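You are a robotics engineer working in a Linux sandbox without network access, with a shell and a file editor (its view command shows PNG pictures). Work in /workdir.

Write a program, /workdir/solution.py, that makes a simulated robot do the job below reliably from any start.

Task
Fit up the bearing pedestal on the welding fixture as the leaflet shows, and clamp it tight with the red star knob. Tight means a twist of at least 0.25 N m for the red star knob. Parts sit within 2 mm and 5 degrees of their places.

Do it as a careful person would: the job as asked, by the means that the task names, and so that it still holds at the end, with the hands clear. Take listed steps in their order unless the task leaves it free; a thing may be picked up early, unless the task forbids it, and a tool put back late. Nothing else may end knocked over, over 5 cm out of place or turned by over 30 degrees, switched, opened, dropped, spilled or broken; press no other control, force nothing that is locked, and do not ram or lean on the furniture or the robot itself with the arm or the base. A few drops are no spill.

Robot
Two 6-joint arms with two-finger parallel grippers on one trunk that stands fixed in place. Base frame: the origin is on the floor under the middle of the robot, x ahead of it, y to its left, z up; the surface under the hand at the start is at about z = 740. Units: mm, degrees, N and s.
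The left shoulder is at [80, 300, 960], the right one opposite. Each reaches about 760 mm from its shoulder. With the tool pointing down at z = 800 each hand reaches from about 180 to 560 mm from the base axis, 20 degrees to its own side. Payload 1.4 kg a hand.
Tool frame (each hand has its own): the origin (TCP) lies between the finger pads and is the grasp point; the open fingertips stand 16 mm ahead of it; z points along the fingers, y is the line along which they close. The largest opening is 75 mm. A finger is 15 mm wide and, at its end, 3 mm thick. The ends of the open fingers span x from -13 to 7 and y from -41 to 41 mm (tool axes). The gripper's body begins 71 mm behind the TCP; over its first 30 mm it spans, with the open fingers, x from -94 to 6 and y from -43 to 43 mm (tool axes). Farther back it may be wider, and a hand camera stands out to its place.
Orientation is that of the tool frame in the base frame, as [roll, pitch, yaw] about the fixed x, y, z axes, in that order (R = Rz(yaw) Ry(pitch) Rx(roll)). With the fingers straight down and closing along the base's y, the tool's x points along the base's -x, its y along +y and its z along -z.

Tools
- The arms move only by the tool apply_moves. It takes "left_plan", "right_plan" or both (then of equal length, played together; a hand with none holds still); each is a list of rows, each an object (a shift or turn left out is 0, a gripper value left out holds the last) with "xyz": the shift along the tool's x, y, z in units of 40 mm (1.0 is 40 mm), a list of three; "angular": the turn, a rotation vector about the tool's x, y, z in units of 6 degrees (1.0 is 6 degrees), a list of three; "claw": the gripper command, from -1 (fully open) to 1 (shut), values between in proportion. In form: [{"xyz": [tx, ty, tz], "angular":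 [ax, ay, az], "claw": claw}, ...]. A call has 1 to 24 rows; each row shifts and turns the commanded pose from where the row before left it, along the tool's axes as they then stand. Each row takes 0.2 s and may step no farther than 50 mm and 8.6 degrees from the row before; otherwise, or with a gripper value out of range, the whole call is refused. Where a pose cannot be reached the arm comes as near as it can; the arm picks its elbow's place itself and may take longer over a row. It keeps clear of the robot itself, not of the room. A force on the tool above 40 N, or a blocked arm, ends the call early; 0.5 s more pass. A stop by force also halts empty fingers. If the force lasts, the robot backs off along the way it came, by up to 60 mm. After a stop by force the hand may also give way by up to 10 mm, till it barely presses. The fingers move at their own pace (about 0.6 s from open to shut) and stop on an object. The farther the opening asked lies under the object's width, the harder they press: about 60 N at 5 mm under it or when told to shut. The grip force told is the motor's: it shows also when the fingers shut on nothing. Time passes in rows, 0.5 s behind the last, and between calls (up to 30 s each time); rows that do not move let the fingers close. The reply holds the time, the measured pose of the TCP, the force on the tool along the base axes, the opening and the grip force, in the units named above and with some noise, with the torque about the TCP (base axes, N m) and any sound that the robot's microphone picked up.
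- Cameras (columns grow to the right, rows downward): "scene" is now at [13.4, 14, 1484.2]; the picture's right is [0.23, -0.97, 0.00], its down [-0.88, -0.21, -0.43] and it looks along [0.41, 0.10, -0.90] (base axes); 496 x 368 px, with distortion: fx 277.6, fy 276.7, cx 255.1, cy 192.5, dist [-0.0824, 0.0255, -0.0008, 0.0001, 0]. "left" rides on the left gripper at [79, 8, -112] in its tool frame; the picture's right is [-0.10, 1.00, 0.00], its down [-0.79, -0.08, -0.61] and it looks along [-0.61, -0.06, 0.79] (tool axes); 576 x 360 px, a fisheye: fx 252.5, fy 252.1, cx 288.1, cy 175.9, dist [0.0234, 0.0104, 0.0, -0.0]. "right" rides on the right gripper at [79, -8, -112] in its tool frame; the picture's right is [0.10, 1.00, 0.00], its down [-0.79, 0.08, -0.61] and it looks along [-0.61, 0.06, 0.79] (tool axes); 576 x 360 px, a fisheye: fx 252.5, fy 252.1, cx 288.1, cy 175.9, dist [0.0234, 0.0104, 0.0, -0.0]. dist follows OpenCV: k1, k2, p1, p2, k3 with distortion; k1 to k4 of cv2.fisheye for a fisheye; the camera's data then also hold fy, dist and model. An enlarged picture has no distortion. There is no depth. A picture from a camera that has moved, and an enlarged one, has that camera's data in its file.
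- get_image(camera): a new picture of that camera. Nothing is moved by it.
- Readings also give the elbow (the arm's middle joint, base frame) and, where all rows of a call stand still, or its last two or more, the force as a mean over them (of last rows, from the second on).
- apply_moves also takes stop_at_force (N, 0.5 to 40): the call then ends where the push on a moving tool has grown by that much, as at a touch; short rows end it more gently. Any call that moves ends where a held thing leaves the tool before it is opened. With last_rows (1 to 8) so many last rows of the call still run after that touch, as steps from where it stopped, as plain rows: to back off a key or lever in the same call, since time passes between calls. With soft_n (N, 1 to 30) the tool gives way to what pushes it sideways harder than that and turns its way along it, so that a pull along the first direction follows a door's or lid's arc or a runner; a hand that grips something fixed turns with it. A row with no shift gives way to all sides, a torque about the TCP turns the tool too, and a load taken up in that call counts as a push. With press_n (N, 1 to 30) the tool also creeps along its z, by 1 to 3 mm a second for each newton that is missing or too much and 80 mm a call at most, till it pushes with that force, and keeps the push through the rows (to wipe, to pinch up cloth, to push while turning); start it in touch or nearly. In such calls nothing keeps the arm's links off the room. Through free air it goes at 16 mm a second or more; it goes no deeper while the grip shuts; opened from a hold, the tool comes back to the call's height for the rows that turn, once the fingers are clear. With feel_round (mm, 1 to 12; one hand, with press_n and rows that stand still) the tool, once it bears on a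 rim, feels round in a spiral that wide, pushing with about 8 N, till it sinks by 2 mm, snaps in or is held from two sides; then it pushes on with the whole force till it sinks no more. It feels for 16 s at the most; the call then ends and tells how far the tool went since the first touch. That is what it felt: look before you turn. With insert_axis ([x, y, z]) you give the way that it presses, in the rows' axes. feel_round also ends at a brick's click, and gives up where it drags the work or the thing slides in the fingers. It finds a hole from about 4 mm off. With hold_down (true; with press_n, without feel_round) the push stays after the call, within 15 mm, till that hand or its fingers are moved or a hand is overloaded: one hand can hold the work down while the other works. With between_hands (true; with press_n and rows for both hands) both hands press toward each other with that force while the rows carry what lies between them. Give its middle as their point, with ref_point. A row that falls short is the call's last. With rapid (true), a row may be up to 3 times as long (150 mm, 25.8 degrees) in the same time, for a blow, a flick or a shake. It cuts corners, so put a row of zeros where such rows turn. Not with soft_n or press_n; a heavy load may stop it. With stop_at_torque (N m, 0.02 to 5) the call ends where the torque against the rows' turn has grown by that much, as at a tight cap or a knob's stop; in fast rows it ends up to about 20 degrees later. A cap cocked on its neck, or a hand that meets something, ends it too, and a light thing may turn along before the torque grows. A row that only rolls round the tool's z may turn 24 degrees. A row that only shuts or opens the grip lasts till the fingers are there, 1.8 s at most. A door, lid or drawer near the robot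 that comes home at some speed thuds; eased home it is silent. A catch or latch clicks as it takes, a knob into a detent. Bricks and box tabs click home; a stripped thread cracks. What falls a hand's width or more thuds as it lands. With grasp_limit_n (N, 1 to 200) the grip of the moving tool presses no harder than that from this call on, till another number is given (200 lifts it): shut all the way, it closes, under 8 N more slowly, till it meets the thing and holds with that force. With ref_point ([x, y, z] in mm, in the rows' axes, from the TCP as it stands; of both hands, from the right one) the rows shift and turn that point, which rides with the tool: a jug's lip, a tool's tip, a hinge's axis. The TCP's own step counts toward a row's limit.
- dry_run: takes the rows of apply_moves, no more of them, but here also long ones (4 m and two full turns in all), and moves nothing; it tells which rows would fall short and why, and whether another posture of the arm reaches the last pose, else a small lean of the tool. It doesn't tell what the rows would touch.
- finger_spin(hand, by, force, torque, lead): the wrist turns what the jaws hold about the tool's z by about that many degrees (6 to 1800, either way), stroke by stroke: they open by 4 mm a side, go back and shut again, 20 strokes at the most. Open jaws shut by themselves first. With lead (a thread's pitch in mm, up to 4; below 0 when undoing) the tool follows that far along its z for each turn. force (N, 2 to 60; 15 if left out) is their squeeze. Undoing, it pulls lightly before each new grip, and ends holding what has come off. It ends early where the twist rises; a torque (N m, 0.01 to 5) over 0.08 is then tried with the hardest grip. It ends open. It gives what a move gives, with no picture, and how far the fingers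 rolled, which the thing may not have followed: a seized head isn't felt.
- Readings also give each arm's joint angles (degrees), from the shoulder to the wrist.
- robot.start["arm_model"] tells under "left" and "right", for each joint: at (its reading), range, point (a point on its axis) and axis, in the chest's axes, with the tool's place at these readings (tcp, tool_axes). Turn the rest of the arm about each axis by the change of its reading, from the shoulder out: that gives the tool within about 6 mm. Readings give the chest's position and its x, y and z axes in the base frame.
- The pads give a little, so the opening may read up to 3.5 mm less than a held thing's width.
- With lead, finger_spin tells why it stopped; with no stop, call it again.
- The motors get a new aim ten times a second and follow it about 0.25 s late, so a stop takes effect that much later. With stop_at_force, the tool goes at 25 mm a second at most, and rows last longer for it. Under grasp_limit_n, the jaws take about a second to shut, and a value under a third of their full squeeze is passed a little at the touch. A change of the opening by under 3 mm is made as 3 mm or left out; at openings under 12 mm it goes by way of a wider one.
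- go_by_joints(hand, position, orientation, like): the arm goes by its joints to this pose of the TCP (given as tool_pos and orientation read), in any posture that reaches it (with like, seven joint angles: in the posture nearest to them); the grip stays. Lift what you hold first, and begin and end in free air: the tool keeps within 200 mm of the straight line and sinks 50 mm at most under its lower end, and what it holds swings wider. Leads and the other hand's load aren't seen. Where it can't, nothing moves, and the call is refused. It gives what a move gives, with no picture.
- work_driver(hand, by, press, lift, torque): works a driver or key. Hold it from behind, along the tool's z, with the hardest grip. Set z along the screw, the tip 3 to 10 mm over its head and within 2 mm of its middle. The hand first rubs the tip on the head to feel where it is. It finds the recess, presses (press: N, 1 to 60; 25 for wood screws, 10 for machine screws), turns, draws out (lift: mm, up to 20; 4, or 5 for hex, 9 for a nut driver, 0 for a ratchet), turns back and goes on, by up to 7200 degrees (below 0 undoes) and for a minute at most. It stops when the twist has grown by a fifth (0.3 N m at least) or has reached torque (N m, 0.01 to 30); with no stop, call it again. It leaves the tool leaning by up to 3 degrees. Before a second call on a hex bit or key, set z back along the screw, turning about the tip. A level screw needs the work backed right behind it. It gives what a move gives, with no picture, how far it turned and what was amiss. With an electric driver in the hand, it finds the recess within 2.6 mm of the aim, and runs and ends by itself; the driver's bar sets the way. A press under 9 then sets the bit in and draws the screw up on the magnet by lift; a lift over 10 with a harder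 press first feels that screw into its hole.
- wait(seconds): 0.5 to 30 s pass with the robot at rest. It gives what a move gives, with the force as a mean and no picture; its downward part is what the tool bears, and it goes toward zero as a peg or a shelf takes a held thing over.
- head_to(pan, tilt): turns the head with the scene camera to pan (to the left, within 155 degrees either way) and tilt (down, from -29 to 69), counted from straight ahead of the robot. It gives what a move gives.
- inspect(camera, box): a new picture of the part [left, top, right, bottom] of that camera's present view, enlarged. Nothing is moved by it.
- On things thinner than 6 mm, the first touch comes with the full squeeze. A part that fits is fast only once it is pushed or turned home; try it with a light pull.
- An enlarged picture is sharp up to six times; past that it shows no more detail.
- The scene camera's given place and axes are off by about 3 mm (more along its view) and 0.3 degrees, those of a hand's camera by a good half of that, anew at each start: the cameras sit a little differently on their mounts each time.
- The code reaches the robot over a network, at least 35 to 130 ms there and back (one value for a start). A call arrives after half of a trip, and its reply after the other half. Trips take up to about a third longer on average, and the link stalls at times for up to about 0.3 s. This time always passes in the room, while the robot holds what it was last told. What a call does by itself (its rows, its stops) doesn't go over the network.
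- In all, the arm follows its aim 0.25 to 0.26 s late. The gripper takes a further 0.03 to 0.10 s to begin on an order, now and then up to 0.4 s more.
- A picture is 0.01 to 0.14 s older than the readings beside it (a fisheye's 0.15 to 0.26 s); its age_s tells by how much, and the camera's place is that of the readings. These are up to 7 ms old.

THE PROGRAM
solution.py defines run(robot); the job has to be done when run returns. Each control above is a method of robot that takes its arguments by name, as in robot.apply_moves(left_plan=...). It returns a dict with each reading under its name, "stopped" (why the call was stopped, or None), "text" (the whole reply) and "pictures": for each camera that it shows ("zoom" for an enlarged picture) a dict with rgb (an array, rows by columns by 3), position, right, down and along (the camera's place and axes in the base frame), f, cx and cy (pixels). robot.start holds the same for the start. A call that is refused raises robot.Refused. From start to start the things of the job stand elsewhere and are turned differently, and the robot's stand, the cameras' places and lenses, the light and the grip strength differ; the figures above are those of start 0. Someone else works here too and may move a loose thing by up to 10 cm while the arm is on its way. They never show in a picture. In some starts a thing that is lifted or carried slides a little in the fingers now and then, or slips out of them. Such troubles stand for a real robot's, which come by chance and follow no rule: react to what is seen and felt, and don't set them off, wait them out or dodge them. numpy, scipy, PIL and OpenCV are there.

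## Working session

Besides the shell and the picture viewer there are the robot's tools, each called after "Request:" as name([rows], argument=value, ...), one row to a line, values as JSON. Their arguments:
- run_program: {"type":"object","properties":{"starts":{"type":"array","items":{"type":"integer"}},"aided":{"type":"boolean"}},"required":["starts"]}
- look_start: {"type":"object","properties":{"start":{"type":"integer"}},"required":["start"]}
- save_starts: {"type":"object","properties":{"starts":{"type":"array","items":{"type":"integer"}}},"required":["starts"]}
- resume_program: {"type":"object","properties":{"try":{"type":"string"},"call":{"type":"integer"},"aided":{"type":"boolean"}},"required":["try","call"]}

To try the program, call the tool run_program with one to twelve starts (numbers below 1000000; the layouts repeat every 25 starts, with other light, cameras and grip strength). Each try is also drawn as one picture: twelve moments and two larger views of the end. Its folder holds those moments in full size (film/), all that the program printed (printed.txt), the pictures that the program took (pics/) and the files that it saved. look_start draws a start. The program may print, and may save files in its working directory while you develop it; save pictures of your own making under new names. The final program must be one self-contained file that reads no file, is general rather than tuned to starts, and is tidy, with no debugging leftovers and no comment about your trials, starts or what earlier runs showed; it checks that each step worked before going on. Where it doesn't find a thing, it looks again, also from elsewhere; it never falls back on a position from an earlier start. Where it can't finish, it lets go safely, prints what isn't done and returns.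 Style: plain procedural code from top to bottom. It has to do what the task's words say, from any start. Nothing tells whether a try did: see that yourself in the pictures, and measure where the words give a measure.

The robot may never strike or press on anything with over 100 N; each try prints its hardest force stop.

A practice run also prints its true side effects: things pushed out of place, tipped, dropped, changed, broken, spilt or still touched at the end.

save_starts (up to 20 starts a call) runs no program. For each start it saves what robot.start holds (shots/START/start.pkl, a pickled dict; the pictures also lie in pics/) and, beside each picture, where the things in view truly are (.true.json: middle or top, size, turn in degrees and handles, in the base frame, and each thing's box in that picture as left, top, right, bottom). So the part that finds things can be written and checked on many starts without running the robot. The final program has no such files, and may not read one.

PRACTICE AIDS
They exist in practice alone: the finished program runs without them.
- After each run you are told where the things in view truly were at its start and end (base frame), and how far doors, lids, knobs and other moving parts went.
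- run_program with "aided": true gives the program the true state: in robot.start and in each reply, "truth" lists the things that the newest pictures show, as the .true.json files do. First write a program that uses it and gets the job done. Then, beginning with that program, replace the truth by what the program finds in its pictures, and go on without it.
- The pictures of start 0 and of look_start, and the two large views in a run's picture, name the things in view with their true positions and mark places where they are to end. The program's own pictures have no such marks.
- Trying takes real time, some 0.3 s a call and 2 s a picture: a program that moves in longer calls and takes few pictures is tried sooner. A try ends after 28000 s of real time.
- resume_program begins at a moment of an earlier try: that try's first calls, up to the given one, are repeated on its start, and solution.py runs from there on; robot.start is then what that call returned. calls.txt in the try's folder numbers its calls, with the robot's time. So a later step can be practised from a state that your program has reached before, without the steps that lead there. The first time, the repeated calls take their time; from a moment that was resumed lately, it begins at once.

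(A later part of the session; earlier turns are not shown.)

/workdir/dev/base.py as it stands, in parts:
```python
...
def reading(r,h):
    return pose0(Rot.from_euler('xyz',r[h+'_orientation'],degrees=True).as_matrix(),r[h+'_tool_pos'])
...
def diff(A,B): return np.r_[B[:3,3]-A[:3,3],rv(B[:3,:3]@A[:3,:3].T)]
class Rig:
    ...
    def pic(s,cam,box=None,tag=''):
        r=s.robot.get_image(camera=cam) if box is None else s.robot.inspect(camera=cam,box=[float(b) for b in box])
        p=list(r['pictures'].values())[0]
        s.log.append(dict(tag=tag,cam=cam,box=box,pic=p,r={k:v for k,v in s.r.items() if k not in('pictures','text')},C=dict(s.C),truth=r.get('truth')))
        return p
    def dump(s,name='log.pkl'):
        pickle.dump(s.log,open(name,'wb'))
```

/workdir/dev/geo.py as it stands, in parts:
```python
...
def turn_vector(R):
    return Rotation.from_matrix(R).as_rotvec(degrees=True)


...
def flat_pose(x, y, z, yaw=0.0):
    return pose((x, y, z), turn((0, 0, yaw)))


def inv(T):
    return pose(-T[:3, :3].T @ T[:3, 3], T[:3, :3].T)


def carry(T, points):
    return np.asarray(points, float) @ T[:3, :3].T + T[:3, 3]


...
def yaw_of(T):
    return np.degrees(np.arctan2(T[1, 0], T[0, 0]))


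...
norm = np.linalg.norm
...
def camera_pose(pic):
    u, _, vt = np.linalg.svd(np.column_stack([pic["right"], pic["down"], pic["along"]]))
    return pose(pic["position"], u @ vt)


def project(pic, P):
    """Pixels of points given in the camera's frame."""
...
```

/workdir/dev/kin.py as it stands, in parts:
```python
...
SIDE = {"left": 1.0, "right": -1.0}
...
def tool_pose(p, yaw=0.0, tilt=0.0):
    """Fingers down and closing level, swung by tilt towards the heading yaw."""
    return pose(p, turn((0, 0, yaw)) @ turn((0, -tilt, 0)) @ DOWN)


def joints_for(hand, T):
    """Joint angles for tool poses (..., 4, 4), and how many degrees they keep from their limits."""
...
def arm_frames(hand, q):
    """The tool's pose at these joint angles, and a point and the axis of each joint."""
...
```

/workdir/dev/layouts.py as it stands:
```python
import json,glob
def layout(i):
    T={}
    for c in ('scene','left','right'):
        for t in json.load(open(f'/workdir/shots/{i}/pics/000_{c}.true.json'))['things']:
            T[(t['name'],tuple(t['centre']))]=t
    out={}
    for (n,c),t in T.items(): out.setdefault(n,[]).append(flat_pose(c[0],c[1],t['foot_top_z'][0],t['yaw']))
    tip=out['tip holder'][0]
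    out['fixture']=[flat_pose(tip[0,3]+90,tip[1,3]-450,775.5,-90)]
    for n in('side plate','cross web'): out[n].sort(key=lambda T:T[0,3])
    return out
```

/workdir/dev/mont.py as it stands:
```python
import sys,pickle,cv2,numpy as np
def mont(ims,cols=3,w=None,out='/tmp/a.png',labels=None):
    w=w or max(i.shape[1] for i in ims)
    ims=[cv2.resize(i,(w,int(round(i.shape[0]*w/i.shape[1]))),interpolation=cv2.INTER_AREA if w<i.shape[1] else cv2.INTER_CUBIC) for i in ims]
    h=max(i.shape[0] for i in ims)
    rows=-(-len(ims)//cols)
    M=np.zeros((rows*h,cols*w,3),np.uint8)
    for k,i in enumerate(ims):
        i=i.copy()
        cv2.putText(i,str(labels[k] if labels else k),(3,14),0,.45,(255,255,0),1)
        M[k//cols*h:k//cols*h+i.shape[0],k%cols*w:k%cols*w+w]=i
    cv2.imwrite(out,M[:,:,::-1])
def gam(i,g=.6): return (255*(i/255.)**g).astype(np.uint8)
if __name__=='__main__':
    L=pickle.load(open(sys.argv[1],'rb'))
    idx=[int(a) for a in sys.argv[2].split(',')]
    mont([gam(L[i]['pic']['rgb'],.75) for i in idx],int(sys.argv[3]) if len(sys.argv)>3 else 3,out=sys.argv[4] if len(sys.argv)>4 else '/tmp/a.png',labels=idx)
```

View /tmp/a.png

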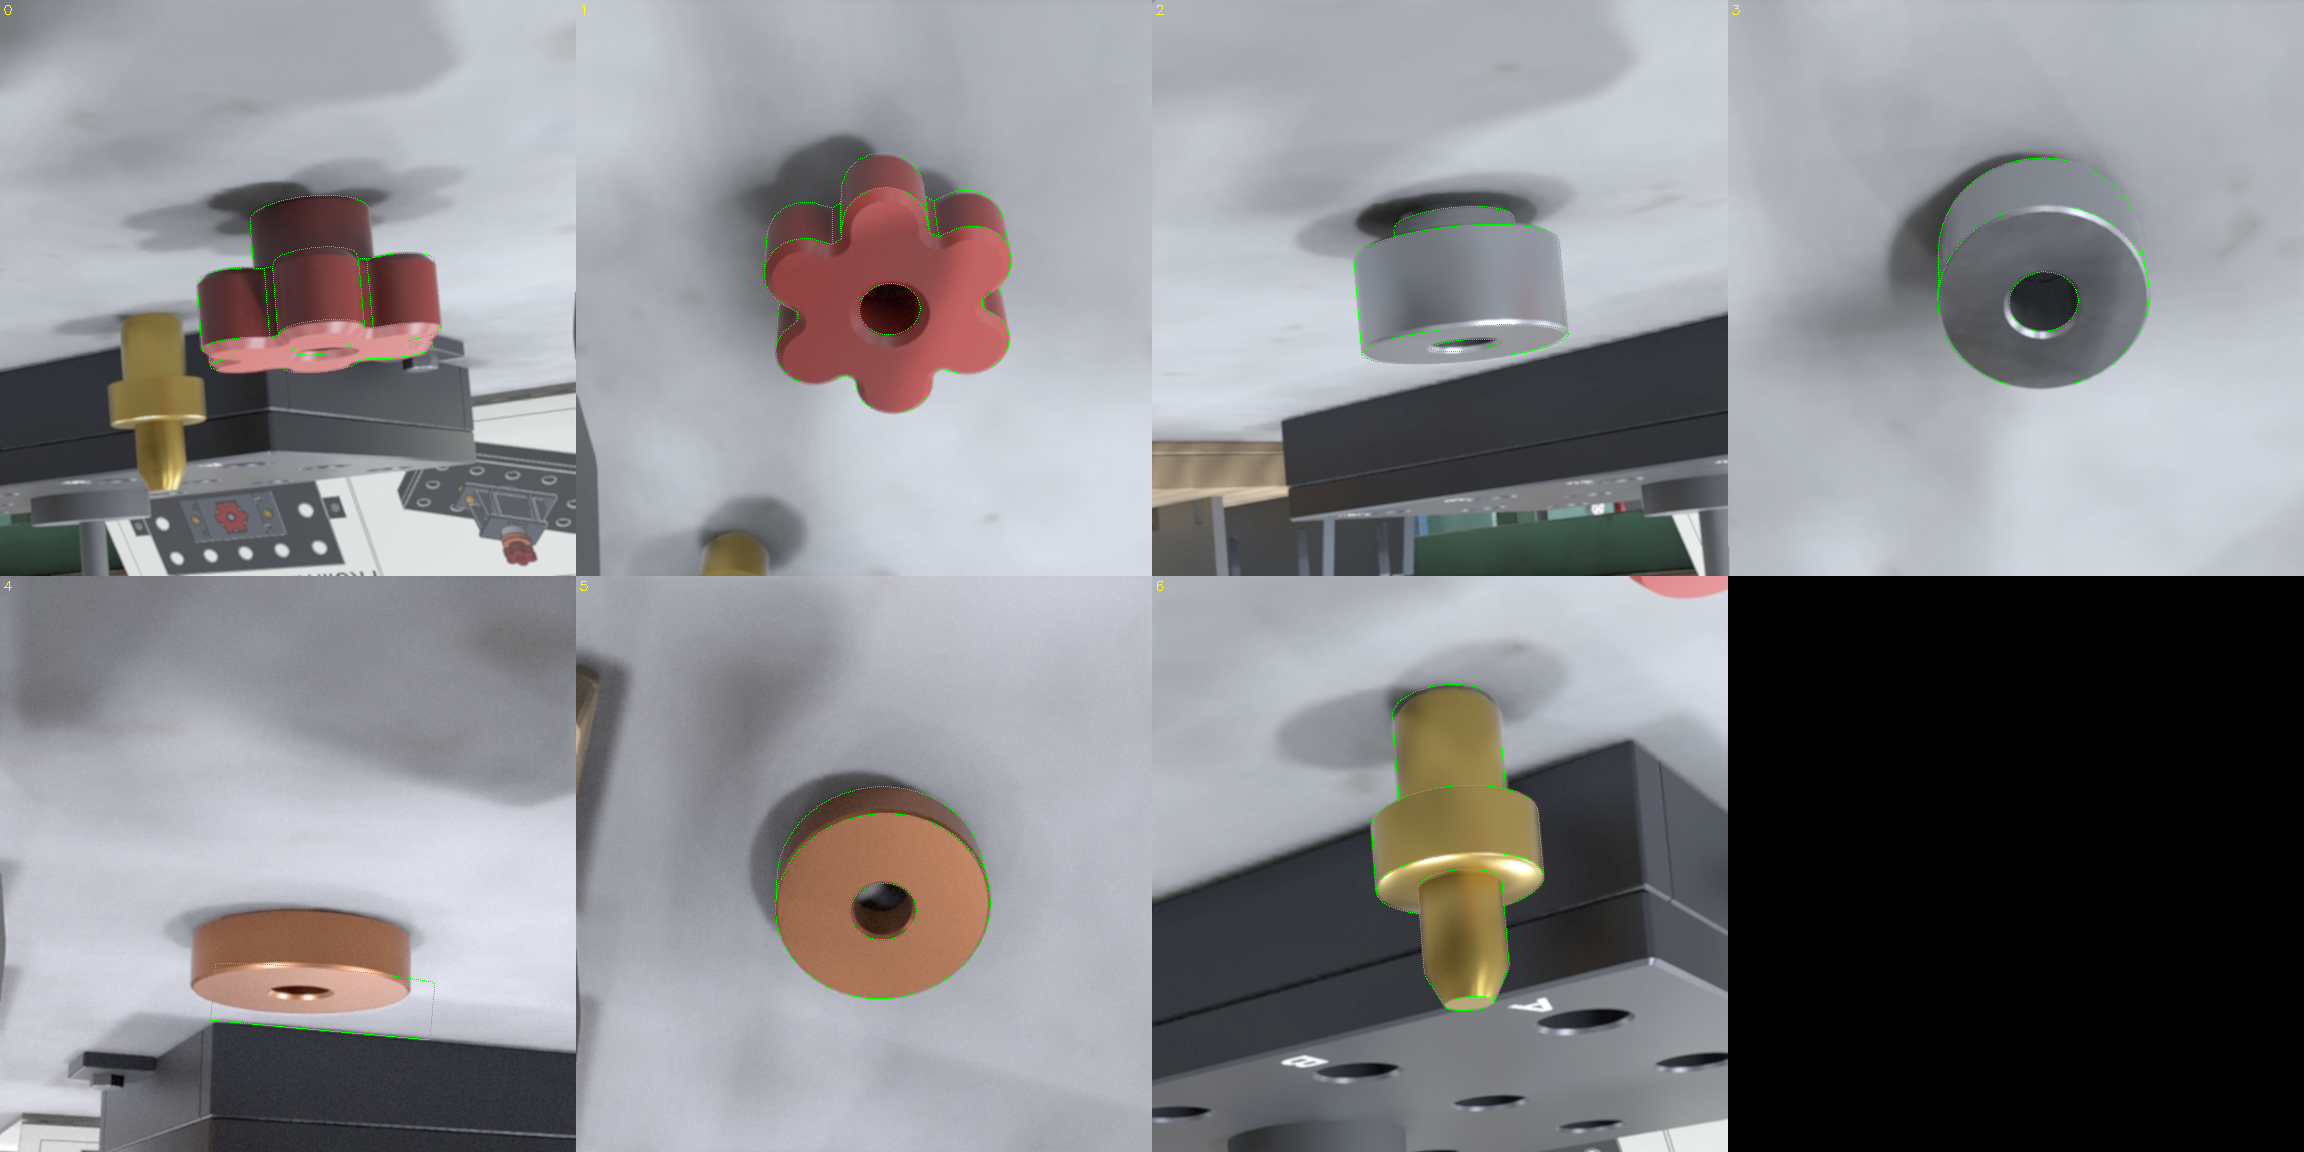

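```bash
cd /workdir
cat > /tmp/exp.py <<'E'
def joint_rows(h,A,B):
    qa,qb=joints_for(h,A)[0],joints_for(h,B)[0]
    for n in range(4,100):
        P=[A]+[arm_frames(h,qa+(qb-qa)*k/n)[0] for k in range(1,n+1)]
        S=[np.r_[(inv(a)@b)[:3,3],turn_vector((inv(a)@b)[:3,:3])] for a,b in zip(P,P[1:])]
        if all(norm(s[:3])<42 and norm(s[3:])<7.5 for s in S): break
    return [{'xyz':(s[:3]/40).tolist(),'angular':(s[3:]/6).tolist()} for s in S]
def run(robot):
    g=Rig(robot)
    for h in SIDE:
        A=g.C[h]; s=SIDE[h]
        U=tool_pose((330,300*s,1000),0,10); B=tool_pose((90,640*s,1000),85*s,10)
        rows=joint_rows(h,A,U)+joint_rows(h,U,B)
        for i in range(0,len(rows),24): g.r=robot.apply_moves(**{h+'_plan':rows[i:i+24]})
        g.C[h]=B
        if g.r['stopped'] or norm(diff(B,reading(g.r,h))[:3])>8: print(h,g.r['stopped'],diff(B,reading(g.r,h)))
    g.r=robot.head_to(pan=0,tilt=58)
    p=g.pic('scene')
    C=camera_pose(p)
    for x in (330,580):
        for y in (370,0,-370):
            P=[(x+a,y+b,z) for a in(-150,150) for b in(-205,205) for z in(740,)]
            uv=project(p,carry(inv(C),P)); lo,hi=uv.min(0).clip(0),np.minimum(uv.max(0),(495,367))
            g.pic('scene',box=[*lo,*hi])
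    for h in SIDE: g.pic(h)
    g.dump()
E
cat dev/base.py dev/geo.py dev/kin.py /tmp/exp.py > solution.py
export OMP_NUM_THREADS=1; python3 - <<'E'
exec(open('/workdir/dev/meas.py').read()); exec(open('/workdir/dev/layouts.py').read())
for i in range(20):
    l=layout(i); f=l['fixture'][0][:2,3]
    s=pickle.load(open(f'shots/{i}/start.pkl','rb'))
    print(i,f,l['pin holder'][0][:2,3]-f,round(yaw_of(l['pin holder'][0])),'rack',l['plate holder'][0][:2,3],round(yaw_of(l['plate holder'][0])),'rest',l['plate rest'][0][:2,3],round(yaw_of(l['plate rest'][0])), (np.round(s['left_tool_pos']),np.round(s['right_tool_pos']),np.round(s['left_orientation'])) if i in(5,11,12,17) else '')
print(s['left_tool_pos'],s['left_orientation'],s['pictures']['left']['position'],s['pictures']['left']['right'])
E
```

```text
0 [470.  40.] [-155. -245.] -90 rack [ 466. -225.] -86 rest [483. 278.] -116 
1 [470. -10.] [-155. -245.] -90 rack [ 533. -287.] -85 rest [417. 234.] -66 
2 [520. -10.] [-155. -245.] -90 rack [ 521. -268.] -96 rest [499. 288.] -70 
3 [470. -10.] [-155. -245.] -90 rack [ 520. -269.] -120 rest [410. 266.] -64 
4 [470. -60.] [-155. -245.] -90 rack [ 490. -344.] -110 rest [466. 234.] -72 Traceback (most recent call last):
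  File "<stdin>", line 5, in <module>
KeyError: 'plate holder'
```

Request:
run_program(starts=[29,31,32,34,38,42,30,36])

```text
start 29: the program ran to its end; ended at 9 s after 12 calls; force stops 0; side effects: none; picture: runs/010_start29/film.png
truly, at the start (base frame, mm): locating pin middle [364.0, -178.0, 762.0], turned 43.0 degrees; locating pin middle [567.0, -224.0, 762.0], turned 8.0 degrees; foot plate middle [420.0, 220.0, 763.0], turned -72.0 degrees; top plate middle [512.0, 249.0, 763.0], turned -72.0 degrees; side plate middle [511.0, -352.0, 774.0], turned -110.0 degrees; cross web middle [425.0, -320.0, 769.0], turned -110.0 degrees; side plate middle [555.0, -368.0, 774.0], turned -110.0 degrees; cross web middle [468.0, -336.0, 769.0], turned -110.0 degrees; turned boss middle [588.0, 93.0, 751.0], turned -40.0 degrees; copper clamp pad middle [568.0, 8.0, 745.0], turned -159.0 degrees; red star knob middle [255.0, 175.0, 753.0], turned -66.0 degrees; new tip middle [380.0, 390.0, 767.0], turned -90.0 degrees; pin holder middle [315.0, -305.0, 751.0], turned -90.0 degrees; tip holder middle [380.0, 390.0, 747.0], turned -90.0 degrees; plate rest middle [466.0, 234.0, 750.0], turned -72.0 degrees; plate holder middle [490.0, -344.0, 749.0], turned -110.0 degrees
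truly, at the end (base frame, mm): locating pin middle [364.0, -178.0, 762.0], turned 43.0 degrees; locating pin middle [567.0, -224.0, 762.0], turned 8.0 degrees; foot plate middle [420.0, 220.0, 763.0], turned -72.0 degrees; top plate middle [512.0, 249.0, 763.0], turned -72.0 degrees; side plate middle [511.0, -352.0, 774.0], turned -110.0 degrees; cross web middle [425.0, -320.0, 769.0], turned -110.0 degrees; side plate middle [555.0, -368.0, 774.0], turned -110.0 degrees; cross web middle [468.0, -336.0, 769.0], turned -110.0 degrees; turned boss middle [588.0, 93.0, 751.0], turned -40.0 degrees; copper clamp pad middle [568.0, 8.0, 745.0], turned -159.0 degrees; red star knob middle [255.0, 175.0, 753.0], turned -66.0 degrees; rusty flat bar middle [137.0, -789.0, 826.0], turned -88.0 degrees; rusty flat bar middle [65.0, -792.0, 826.0], turned -88.0 degrees; rusty flat bar middle [-7.0, -791.0, 826.0], turned -86.0 degrees; rusty flat bar middle [207.0, -791.0, 826.0], turned -93.0 degrees; burnt tip middle [380.0, 540.0, 869.0], turned -90.0 degrees

start 31: the program ran to its end; ended at 10 s after 12 calls; force stops 0; side effects: none; picture: runs/010_start31/film.png
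truly, at the start (base frame, mm): locating pin middle [468.0, 48.0, 762.0], turned 55.0 degrees; locating pin middle [487.0, -398.0, 762.0], turned -125.0 degrees; foot plate middle [562.0, 246.0, 763.0], turned -127.0 degrees; top plate middle [639.0, 188.0, 763.0], turned -127.0 degrees; side plate middle [573.0, -295.0, 774.0], turned -87.0 degrees; cross web middle [481.0, -300.0, 769.0], turned -87.0 degrees; side plate middle [618.0, -293.0, 774.0], turned -87.0 degrees; cross web middle [527.0, -298.0, 769.0], turned -87.0 degrees; turned boss middle [366.0, 27.0, 751.0], turned 106.0 degrees; copper clamp pad middle [412.0, -192.0, 745.0], turned -76.0 degrees; red star knob middle [415.0, 123.0, 753.0], turned -89.0 degrees; pin holder middle [415.0, -305.0, 751.0], turned -90.0 degrees; new tip middle [480.0, 390.0, 767.0], turned -90.0 degrees; tip holder middle [480.0, 390.0, 747.0], turned -90.0 degrees; plate holder middle [550.0, -297.0, 749.0], turned -87.0 degrees; gas nozzle middle [480.0, 540.0, 856.0], turned -90.0 degrees
truly, at the end (base frame, mm): locating pin middle [468.0, 48.0, 762.0], turned 55.0 degrees; locating pin middle [487.0, -398.0, 762.0], turned -125.0 degrees; foot plate middle [562.0, 246.0, 763.0], turned -127.0 degrees; top plate middle [639.0, 188.0, 763.0], turned -127.0 degrees; side plate middle [573.0, -295.0, 774.0], turned -87.0 degrees; cross web middle [481.0, -300.0, 769.0], turned -87.0 degrees; side plate middle [618.0, -293.0, 774.0], turned -87.0 degrees; cross web middle [527.0, -298.0, 769.0], turned -87.0 degrees; turned boss middle [366.0, 27.0, 751.0], turned 106.0 degrees; copper clamp pad middle [412.0, -192.0, 745.0], turned -76.0 degrees; red star knob middle [415.0, 123.0, 753.0], turned -89.0 degrees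; rusty flat bar middle [93.0, -791.0, 826.0], turned -86.0 degrees; rusty flat bar middle [165.0, -792.0, 826.0], turned -88.0 degrees; rusty flat bar middle [237.0, -789.0, 826.0], turned -88.0 degrees; rusty flat bar middle [307.0, -791.0, 826.0], turned -93.0 degrees; gas nozzle middle [480.0, 540.0, 856.0], turned -90.0 degrees

start 32: the program ran to its end; ended at 9 s after 12 calls; force stops 0; side effects: none; picture: runs/010_start32/film.png
truly, at the start (base frame, mm): locating pin middle [341.0, -107.0, 762.0], turned -98.0 degrees; locating pin middle [292.0, -309.0, 762.0], turned -36.0 degrees; foot plate middle [511.0, 263.0, 763.0], turned -94.0 degrees; top plate middle [607.0, 256.0, 763.0], turned -94.0 degrees; side plate middle [579.0, -267.0, 774.0], turned -119.0 degrees; cross web middle [499.0, -223.0, 769.0], turned -119.0 degrees; side plate middle [620.0, -290.0, 774.0], turned -119.0 degrees; cross web middle [539.0, -245.0, 769.0], turned -119.0 degrees; turned boss middle [400.0, -60.0, 751.0], turned 37.0 degrees; copper clamp pad middle [470.0, 141.0, 745.0], turned -105.0 degrees; red star knob middle [358.0, 140.0, 753.0], turned -111.0 degrees; pin holder middle [365.0, -255.0, 751.0], turned -90.0 degrees; new tip middle [430.0, 440.0, 767.0], turned -90.0 degrees; tip holder middle [430.0, 440.0, 747.0], turned -90.0 degrees; plate holder middle [559.0, -256.0, 749.0], turned -119.0 degrees; plate rest middle [559.0, 260.0, 750.0], turned -94.0 degrees
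truly, at the end (base frame, mm): locating pin middle [341.0, -107.0, 762.0], turned -98.0 degrees; locating pin middle [292.0, -309.0, 762.0], turned -36.0 degrees; foot plate middle [511.0, 263.0, 763.0], turned -94.0 degrees; top plate middle [607.0, 256.0, 763.0], turned -94.0 degrees; side plate middle [579.0, -267.0, 774.0], turned -119.0 degrees; cross web middle [499.0, -223.0, 769.0], turned -119.0 degrees; side plate middle [620.0, -290.0, 774.0], turned -119.0 degrees; cross web middle [539.0, -245.0, 769.0], turned -119.0 degrees; turned boss middle [400.0, -60.0, 751.0], turned 37.0 degrees; copper clamp pad middle [470.0, 141.0, 745.0], turned -105.0 degrees; red star knob middle [358.0, 140.0, 753.0], turned -111.0 degrees; rusty flat bar middle [115.0, -742.0, 826.0], turned -88.0 degrees; rusty flat bar middle [43.0, -741.0, 826.0], turned -86.0 degrees; rusty flat bar middle [187.0, -739.0, 826.0], turned -88.0 degrees; rusty flat bar middle [257.0, -741.0, 826.0], turned -93.0 degrees; gas nozzle middle [430.0, 590.0, 856.0], turned -90.0 degrees

start 34: the program ran to its end; ended at 10 s after 12 calls; force stops 0; side effects: none; picture: runs/010_start34/film.png
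truly, at the start (base frame, mm): locating pin middle [266.0, -118.0, 762.0], turned -16.0 degrees; locating pin middle [662.0, -327.0, 762.0], turned 95.0 degrees; foot plate middle [555.0, 177.0, 763.0], turned -92.0 degrees; top plate middle [651.0, 174.0, 763.0], turned -92.0 degrees; side plate middle [527.0, -347.0, 774.0], turned -80.0 degrees; cross web middle [436.0, -362.0, 769.0], turned -80.0 degrees; side plate middle [572.0, -339.0, 774.0], turned -80.0 degrees; cross web middle [482.0, -355.0, 769.0], turned -80.0 degrees; turned boss middle [410.0, -53.0, 751.0], turned 145.0 degrees; copper clamp pad middle [383.0, -153.0, 745.0], turned -86.0 degrees; red star knob middle [318.0, 88.0, 753.0], turned -80.0 degrees; new tip middle [430.0, 340.0, 767.0], turned -90.0 degrees; tip holder middle [430.0, 340.0, 747.0], turned -90.0 degrees; pin holder middle [365.0, -355.0, 751.0], turned -90.0 degrees; plate holder middle [504.0, -351.0, 749.0], turned -80.0 degrees; burnt tip middle [430.0, 490.0, 869.0], turned -90.0 degrees
truly, at the end (base frame, mm): locating pin middle [266.0, -118.0, 762.0], turned -16.0 degrees; locating pin middle [662.0, -327.0, 762.0], turned 95.0 degrees; foot plate middle [555.0, 177.0, 763.0], turned -92.0 degrees; top plate middle [651.0, 174.0, 763.0], turned -92.0 degrees; side plate middle [527.0, -347.0, 774.0], turned -80.0 degrees; cross web middle [436.0, -362.0, 769.0], turned -80.0 degrees; side plate middle [572.0, -339.0, 774.0], turned -80.0 degrees; cross web middle [482.0, -355.0, 769.0], turned -80.0 degrees; turned boss middle [410.0, -53.0, 751.0], turned 145.0 degrees; copper clamp pad middle [383.0, -153.0, 745.0], turned -86.0 degrees; red star knob middle [318.0, 88.0, 753.0], turned -80.0 degrees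; rusty flat bar middle [115.0, -842.0, 826.0], turned -88.0 degrees; rusty flat bar middle [43.0, -841.0, 826.0], turned -86.0 degrees; rusty flat bar middle [187.0, -839.0, 826.0], turned -88.0 degrees; rusty flat bar middle [257.0, -841.0, 826.0], turned -93.0 degrees; gas nozzle middle [430.0, 490.0, 856.0], turned -90.0 degrees

start 38: the program ran to its end; ended at 10 s after 12 calls; force stops 0; side effects: none; picture: runs/010_start38/film.png
truly, at the start (base frame, mm): locating pin middle [559.0, -21.0, 762.0], turned -107.0 degrees; locating pin middle [620.0, 1.0, 762.0], turned 68.0 degrees; foot plate middle [353.0, 323.0, 763.0], turned -83.0 degrees; top plate middle [448.0, 334.0, 763.0], turned -83.0 degrees; side plate middle [498.0, -249.0, 774.0], turned -96.0 degrees; cross web middle [407.0, -239.0, 769.0], turned -96.0 degrees; side plate middle [544.0, -255.0, 774.0], turned -96.0 degrees; cross web middle [453.0, -244.0, 769.0], turned -96.0 degrees; turned boss middle [342.0, 44.0, 751.0], turned 152.0 degrees; copper clamp pad middle [261.0, -93.0, 745.0], turned 39.0 degrees; red star knob middle [592.0, 294.0, 753.0], turned 45.0 degrees; plate rest middle [401.0, 329.0, 750.0], turned -83.0 degrees; plate holder middle [476.0, -247.0, 749.0], turned -96.0 degrees; pin holder middle [315.0, -205.0, 751.0], turned -90.0 degrees; new tip middle [380.0, 490.0, 767.0], turned -90.0 degrees; tip holder middle [380.0, 490.0, 747.0], turned -90.0 degrees
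truly, at the end (base frame, mm): locating pin middle [559.0, -21.0, 762.0], turned -107.0 degrees; locating pin middle [620.0, 1.0, 762.0], turned 68.0 degrees; foot plate middle [353.0, 323.0, 763.0], turned -83.0 degrees; top plate middle [448.0, 334.0, 763.0], turned -83.0 degrees; side plate middle [498.0, -249.0, 774.0], turned -96.0 degrees; cross web middle [407.0, -239.0, 769.0], turned -96.0 degrees; side plate middle [544.0, -255.0, 774.0], turned -96.0 degrees; cross web middle [453.0, -244.0, 769.0], turned -96.0 degrees; turned boss middle [342.0, 44.0, 751.0], turned 152.0 degrees; copper clamp pad middle [261.0, -93.0, 745.0], turned 39.0 degrees; red star knob middle [592.0, 294.0, 753.0], turned 45.0 degrees; rusty flat bar middle [65.0, -692.0, 826.0], turned -88.0 degrees; rusty flat bar middle [137.0, -689.0, 826.0], turned -88.0 degrees; rusty flat bar middle [-7.0, -691.0, 826.0], turned -86.0 degrees; rusty flat bar middle [207.0, -691.0, 826.0], turned -93.0 degrees; gas nozzle middle [380.0, 640.0, 856.0], turned -90.0 degrees

start 42: the program ran to its end; ended at 11 s after 12 calls; force stops 0; side effects: none; picture: runs/010_start42/film.png
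truly, at the start (base frame, mm): locating pin middle [400.0, -263.0, 762.0], turned -55.0 degrees; locating pin middle [294.0, -105.0, 762.0], turned 152.0 degrees; foot plate middle [504.0, 97.0, 763.0], turned -58.0 degrees; top plate middle [585.0, 148.0, 763.0], turned -58.0 degrees; side plate middle [604.0, -345.0, 774.0], turned -93.0 degrees; cross web middle [512.0, -340.0, 769.0], turned -93.0 degrees; side plate middle [650.0, -348.0, 774.0], turned -93.0 degrees; cross web middle [558.0, -343.0, 769.0], turned -93.0 degrees; turned boss middle [547.0, 245.0, 751.0], turned 174.0 degrees; copper clamp pad middle [367.0, 42.0, 745.0], turned 61.0 degrees; red star knob middle [299.0, 130.0, 753.0], turned 39.0 degrees; new tip middle [430.0, 340.0, 767.0], turned -90.0 degrees; tip holder middle [430.0, 340.0, 747.0], turned -90.0 degrees; burnt tip middle [430.0, 490.0, 869.0], turned -90.0 degrees; gas nozzle middle [430.0, 490.0, 856.0], turned -90.0 degrees; scrap tray middle [590.0, 350.0, 754.0], turned -90.0 degrees
truly, at the end (base frame, mm): locating pin middle [400.0, -263.0, 762.0], turned -55.0 degrees; locating pin middle [294.0, -105.0, 762.0], turned 152.0 degrees; foot plate middle [504.0, 97.0, 763.0], turned -58.0 degrees; top plate middle [585.0, 148.0, 763.0], turned -58.0 degrees; side plate middle [604.0, -345.0, 774.0], turned -93.0 degrees; cross web middle [512.0, -340.0, 769.0], turned -93.0 degrees; side plate middle [650.0, -348.0, 774.0], turned -93.0 degrees; cross web middle [558.0, -343.0, 769.0], turned -93.0 degrees; turned boss middle [547.0, 245.0, 751.0], turned 174.0 degrees; copper clamp pad middle [367.0, 42.0, 745.0], turned 61.0 degrees; red star knob middle [299.0, 130.0, 753.0], turned 39.0 degrees; rusty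 flat bar middle [115.0, -842.0, 826.0], turned -88.0 degrees; rusty flat bar middle [43.0, -841.0, 826.0], turned -86.0 degrees; rusty flat bar middle [187.0, -839.0, 826.0], turned -88.0 degrees; rusty flat bar middle [257.0, -841.0, 826.0], turned -93.0 degrees; burnt tip middle [430.0, 490.0, 869.0], turned -90.0 degrees

start 30: the program ran to its end; ended at 11 s after 12 calls; force stops 0; side effects: none; picture: runs/010_start30/film.png
truly, at the start (base frame, mm): locating pin middle [233.0, -127.0, 762.0], turned 179.0 degrees; locating pin middle [283.0, -341.0, 762.0], turned -92.0 degrees; foot plate middle [424.0, -43.0, 763.0], turned -105.0 degrees; top plate middle [517.0, -68.0, 763.0], turned -105.0 degrees; side plate middle [507.0, -519.0, 774.0], turned -84.0 degrees; cross web middle [415.0, -528.0, 769.0], turned -84.0 degrees; side plate middle [553.0, -514.0, 774.0], turned -84.0 degrees; cross web middle [461.0, -523.0, 769.0], turned -84.0 degrees; turned boss middle [602.0, -118.0, 751.0], turned -98.0 degrees; copper clamp pad middle [589.0, -192.0, 745.0], turned 12.0 degrees; red star knob middle [375.0, 106.0, 753.0], turned -118.0 degrees; burnt tip middle [380.0, 340.0, 869.0], turned -90.0 degrees; gas nozzle middle [380.0, 340.0, 856.0], turned -90.0 degrees; new tip middle [380.0, 190.0, 767.0], turned -90.0 degrees; pin holder middle [315.0, -505.0, 751.0], turned -90.0 degrees; tip holder middle [380.0, 190.0, 747.0], turned -90.0 degrees
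truly, at the end (base frame, mm): locating pin middle [233.0, -127.0, 762.0], turned 179.0 degrees; locating pin middle [283.0, -341.0, 762.0], turned -92.0 degrees; foot plate middle [424.0, -43.0, 763.0], turned -105.0 degrees; top plate middle [517.0, -68.0, 763.0], turned -105.0 degrees; side plate middle [507.0, -519.0, 774.0], turned -84.0 degrees; cross web middle [415.0, -528.0, 769.0], turned -84.0 degrees; side plate middle [553.0, -514.0, 774.0], turned -84.0 degrees; cross web middle [461.0, -523.0, 769.0], turned -84.0 degrees; turned boss middle [602.0, -118.0, 751.0], turned -98.0 degrees; copper clamp pad middle [589.0, -192.0, 745.0], turned 12.0 degrees; red star knob middle [375.0, 106.0, 753.0], turned -118.0 degrees; pin holder middle [315.0, -505.0, 751.0], turned -90.0 degrees; rusty flat bar middle [137.0, -989.0, 826.0], turned -88.0 degrees; rusty flat bar middle [65.0, -992.0, 826.0], turned -88.0 degrees; rusty flat bar middle [207.0, -991.0, 826.0], turned -93.0 degrees; gas nozzle middle [380.0, 340.0, 856.0], turned -90.0 degrees

start 36: the program ran to its end; ended at 11 s after 12 calls; force stops 0; side effects: none; picture: runs/010_start36/film.png
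truly, at the start (base frame, mm): locating pin middle [559.0, -74.0, 762.0], turned 7.0 degrees; locating pin middle [362.0, -97.0, 762.0], turned 176.0 degrees; foot plate middle [430.0, 119.0, 763.0], turned -116.0 degrees; top plate middle [516.0, 76.0, 763.0], turned -116.0 degrees; side plate middle [527.0, -362.0, 774.0], turned -81.0 degrees; cross web middle [436.0, -376.0, 769.0], turned -81.0 degrees; side plate middle [573.0, -355.0, 774.0], turned -81.0 degrees; cross web middle [482.0, -369.0, 769.0], turned -81.0 degrees; turned boss middle [341.0, -32.0, 751.0], turned 134.0 degrees; copper clamp pad middle [277.0, 207.0, 745.0], turned -149.0 degrees; red star knob middle [268.0, -137.0, 753.0], turned 99.0 degrees; new tip middle [380.0, 340.0, 767.0], turned -90.0 degrees; tip holder middle [380.0, 340.0, 747.0], turned -90.0 degrees; burnt tip middle [380.0, 490.0, 869.0], turned -90.0 degrees; gas nozzle middle [380.0, 490.0, 856.0], turned -90.0 degrees; scrap tray middle [540.0, 350.0, 754.0], turned -90.0 degrees
truly, at the end (base frame, mm): locating pin middle [559.0, -74.0, 762.0], turned 7.0 degrees; locating pin middle [362.0, -97.0, 762.0], turned 176.0 degrees; foot plate middle [430.0, 119.0, 763.0], turned -116.0 degrees; top plate middle [516.0, 76.0, 763.0], turned -116.0 degrees; side plate middle [527.0, -362.0, 774.0], turned -81.0 degrees; cross web middle [436.0, -376.0, 769.0], turned -81.0 degrees; side plate middle [573.0, -355.0, 774.0], turned -81.0 degrees; cross web middle [482.0, -369.0, 769.0], turned -81.0 degrees; turned boss middle [341.0, -32.0, 751.0], turned 134.0 degrees; copper clamp pad middle [277.0, 207.0, 745.0], turned -149.0 degrees; red star knob middle [268.0, -137.0, 753.0], turned 99.0 degrees; rusty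 flat bar middle [65.0, -842.0, 826.0], turned -88.0 degrees; rusty flat bar middle [137.0, -839.0, 826.0], turned -88.0 degrees; rusty flat bar middle [-7.0, -841.0, 826.0], turned -86.0 degrees; rusty flat bar middle [207.0, -841.0, 826.0], turned -93.0 degrees; burnt tip middle [380.0, 490.0, 869.0], turned -90.0 degrees
```

```bash
cd /workdir; export OMP_NUM_THREADS=1; python3 - <<'E'
exec(open('/workdir/dev/meas.py').read())
ims=[]
for s in (29,30,42):
    L=pickle.load(open(f'runs/010_start{s}/log.pkl','rb'))
    ims+=[L[0]['pic']['rgb']]
    print([ (round(l['pic']['f']),l['pic']['rgb'].shape[:2]) for l in L[:7]])
L=pickle.load(open(f'runs/010_start29/log.pkl','rb'))
ims+=[L[i]['pic']['rgb'] for i in (4,5,6,1,2,3)]
mont(ims,3,w=560)
s=pickle.load(open(f'shots/5/start.pkl','rb'))
print(s['left_tool_pos'],s['left_orientation'],s['right_tool_pos'],s['right_orientation'],s['pictures']['left']['position'],s['pictures']['left']['right'])
E
```

```text
[(249, (368, 496)), (813, (369, 496)), (872, (369, 496)), (813, (369, 496)), (968, (369, 496)), (1029, (369, 496)), (968, (369, 496))]
[(214, (368, 496)), (813, (369, 496)), (872, (369, 496)), (812, (369, 496)), (968, (369, 496)), (1029, (369, 496)), (968, (369, 496))]
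[(249, (368, 496)), (812, (369, 496)), (872, (369, 496)), (812, (369, 496)), (966, (369, 496)), (1030, (369, 496)), (968, (369, 496))]
[309.0, 298.5, 884.3] [-179.5, 0.4, 179.5] [206.7, -616.7, 884.6] [179.9, -0.6, 179.4] [229.2 307.5 996.6] [ 0.11  0.99 -0.01]
```

View /tmp/a.png

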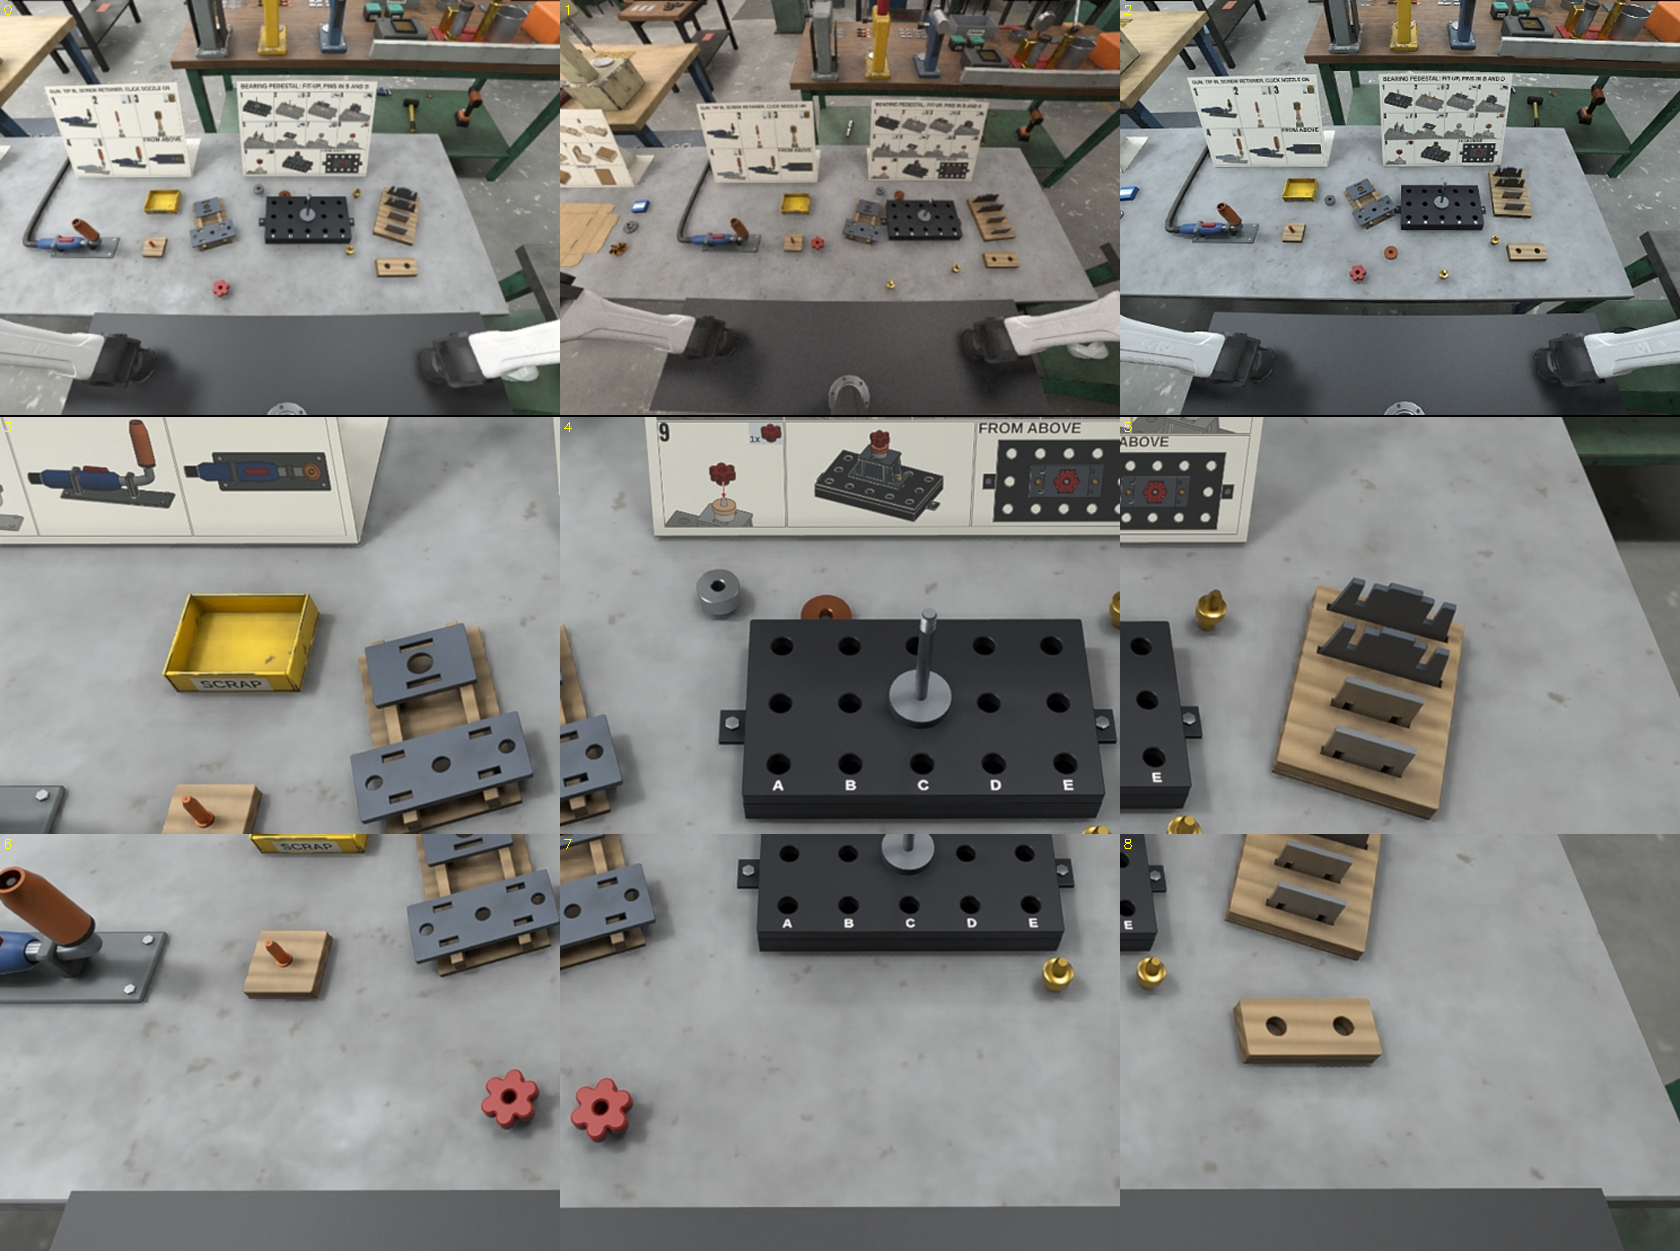

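```bash
cd /workdir; export OMP_NUM_THREADS=1; cat > dev/layouts.py <<'E'
import json,glob
def layout(i):
    T={}
    for c in ('scene','left','right'):
        for t in json.load(open(f'/workdir/shots/{i}/pics/000_{c}.true.json'))['things']:
            T[(t['name'],tuple(t['centre']))]=t
    out={}
    for (n,c),t in T.items(): out.setdefault(n,[]).append(flat_pose(c[0],c[1],t['foot_top_z'][0],t['yaw']))
    tip=out['tip holder'][0] if 'tip holder' in out else out['new tip'][0]
    f=out['fixture']=[flat_pose(tip[0,3]+90,tip[1,3]-450,775.5,-90)]
    for n in('side plate','cross web'): out[n].sort(key=lambda T:T[0,3])
    out.setdefault('plate holder',[out['side plate'][0]@flat_pose(0,-23,-5)])
    out.setdefault('plate rest',[out['foot plate'][0]@flat_pose(0,48,-20)])
    out.setdefault('pin holder',[flat_pose(f[0][0,3]-155,f[0][1,3]-245,740,-90)])
    out.setdefault('tip holder',[flat_pose(f[0][0,3]-90,f[0][1,3]+450,740,-90)])
    out.setdefault('scrap tray',[flat_pose(f[0][0,3]+70,f[0][1,3]+460,740,-90)])
    return out
E
python3 - <<'E'
exec(open('/workdir/dev/meas.py').read()); exec(open('/workdir/dev/layouts.py').read())
print([t for t in json.load(open('shots/11/pics/000_left.true.json'))['things']+json.load(open('shots/11/pics/000_scene.true.json'))['things'] if t['name'] in('scrap tray','gas nozzle')])
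def stitch(pics,f=900.):
    corners=np.array([[(u-p['cx'])/p['f'],(v-p['cy'])/p['f']] for p in pics for u,v in((0,0),p['rgb'].shape[1::-1])])*f
    lo,size=corners.min(0),np.ptp(corners,axis=0).astype(int)
    rgb=np.zeros((size[1],size[0],3),np.uint8)
    for p in pics:
        k=f/p['f']; M=np.array([[k,0,-k*p['cx']-lo[0]],[0,k,-k*p['cy']-lo[1]]])
        cv2.warpAffine(p['rgb'],M,tuple(size),rgb,cv2.INTER_LINEAR,cv2.BORDER_TRANSPARENT)
    return dict(pics[0],rgb=rgb,f=f,fy=f,cx=-lo[0],cy=-lo[1])
probe={'red star knob':[(12,0,26),(-12,0,26),(0,12,26)],'copper clamp pad':[(12,0,10),(-12,0,10),(0,12,10),(0,-12,10)],'locating pin':[(0,0,22),(0,0,27),(0,0,33)],'turned boss':[(11,0,21),(-11,0,21),(0,11,21),(0,-11,21)],
 'foot plate':[(18,0,6),(-18,0,6)],'side plate':[(0,0,45)],'cross web':[(0,0,35)],'plate holder':[(0,-82,19),(50,-46,19)],'pin holder':[(0,0,22)],'scrap tray':[(0,0,2)],'fixture':[(75,25,0),(-75,-25,0)]}
res={k:[] for k in probe}
for s in (29,31,32,34,38,42,30,36):
    L=pickle.load(open(f'runs/010_start{s}/log.pkl','rb')); lay=layout(s-25)
    p=stitch([l['pic'] for l in L[1:7]]); C=camera_pose(p)
    if s==29: print(p['rgb'].shape,{k:v for k,v in p.items() if k!='rgb'}); cv2.imwrite('/tmp/a.png',p['rgb'][:,:,::-1])
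    t=np.log(cv2.blur(p['rgb'],(3,3))+4.); tab=np.median(t[p['rgb'].max(2)>0],0); t-=tab
    print(s,np.exp(tab))
    for k in probe:
        for W in lay[k]:
            uv=project(p,carry(inv(C)@W,probe[k])).round().astype(int)
            if (uv<0).any() or (uv>=t.shape[1::-1]).any(): continue
            c=np.median(t[uv[:,1],uv[:,0]],0); res[k].append([c[0]-c[1],c[1]-c[2],c[1]])
for k in res: print(k,np.median(res[k],0),np.min(res[k],0),np.max(res[k],0))
E
```

```text
[{'name': 'gas nozzle', 'centre': [380.0, 490.0, 856.0], 'size': [32.0, 32.0, 76.0], 'yaw': -90.0, 'tilt': 0, 'foot_top_z': [818.0, 894.0], 'box': [483, 66, 577, 146]}, {'name': 'scrap tray', 'centre': [540.0, 350.0, 754.0], 'size': [100.0, 80.0, 28.0], 'yaw': -90.0, 'tilt': 0, 'foot_top_z': [740.0, 768.0], 'box': [299, 157, 383, 224]}, {'name': 'gas nozzle', 'centre': [380.0, 490.0, 856.0], 'size': [32.0, 32.0, 76.0], 'yaw': -90.0, 'tilt': 0, 'foot_top_z': [818.0, 894.0], 'box': [84, 148, 99, 167]}, {'name': 'scrap tray', 'centre': [540.0, 350.0, 754.0], 'size': [100.0, 80.0, 28.0], 'yaw': -90.0, 'tilt': 0, 'foot_top_z': [740.0, 768.0], 'box': [139, 118, 175, 144]}]
(616, 1435, 3) {'position': array([  22.8,   -0. , 1491.8]), 'right': array([-0., -1.,  0.]), 'down': array([-0.85,  0.  , -0.53]), 'along': array([ 0.53,  0.  , -0.85]), 'f': 900.0, 'cx': np.float64(717.8294573643411), 'cy': np.float64(235.46187228766274), 'age_s': 0.031, 'fy': 900.0}
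29 [160. 161. 160.]
31 [142. 139. 127.]
32 [151. 152. 151.]
34 [145. 142. 137.]
38 [132. 134. 131.]
42 [143. 150. 152.]
30 [134. 130. 126.]
36 [184. 178. 175.]
red star knob [ 0.78  0.03 -0.69] [ 0.55 -0.01 -1.03] [ 0.87  0.05 -0.36]
copper clamp pad [ 0.47  0.39 -0.55] [ 0.27  0.21 -1.04] [0.54 0.5  0.3 ]
locating pin [ 0.23  0.85 -0.45] [ 0.07  0.37 -1.72] [0.37 1.25 0.42]
turned boss [-0.02 -0.03 -0.27] [-0.04 -0.08 -0.45] [-0.01 -0.01 -0.02]
foot plate [-0.06 -0.09 -0.36] [-0.1  -0.14 -0.48] [-0.05 -0.08 -0.21]
side plate [ 0.07  0.06 -1.25] [ 0.01 -0.03 -1.43] [ 0.12  0.19 -1.13]
cross web [ 0.13  0.19 -0.88] [ 0.08  0.08 -0.96] [ 0.18  0.3  -0.78]
plate holder [ 0.15  0.21 -0.1 ] [ 0.1   0.13 -0.15] [ 0.16  0.23 -0.06]
pin holder [ 0.15  0.22 -0.03] [ 0.13  0.18 -0.06] [0.17 0.25 0.17]
scrap tray [0.17 1.09 0.26] [0.09 0.95 0.23] [0.19 1.18 0.34]
fixture [-0.02 -0.07 -0.95] [-0.07 -0.1  -1.05] [-0.   -0.05 -0.91]
```

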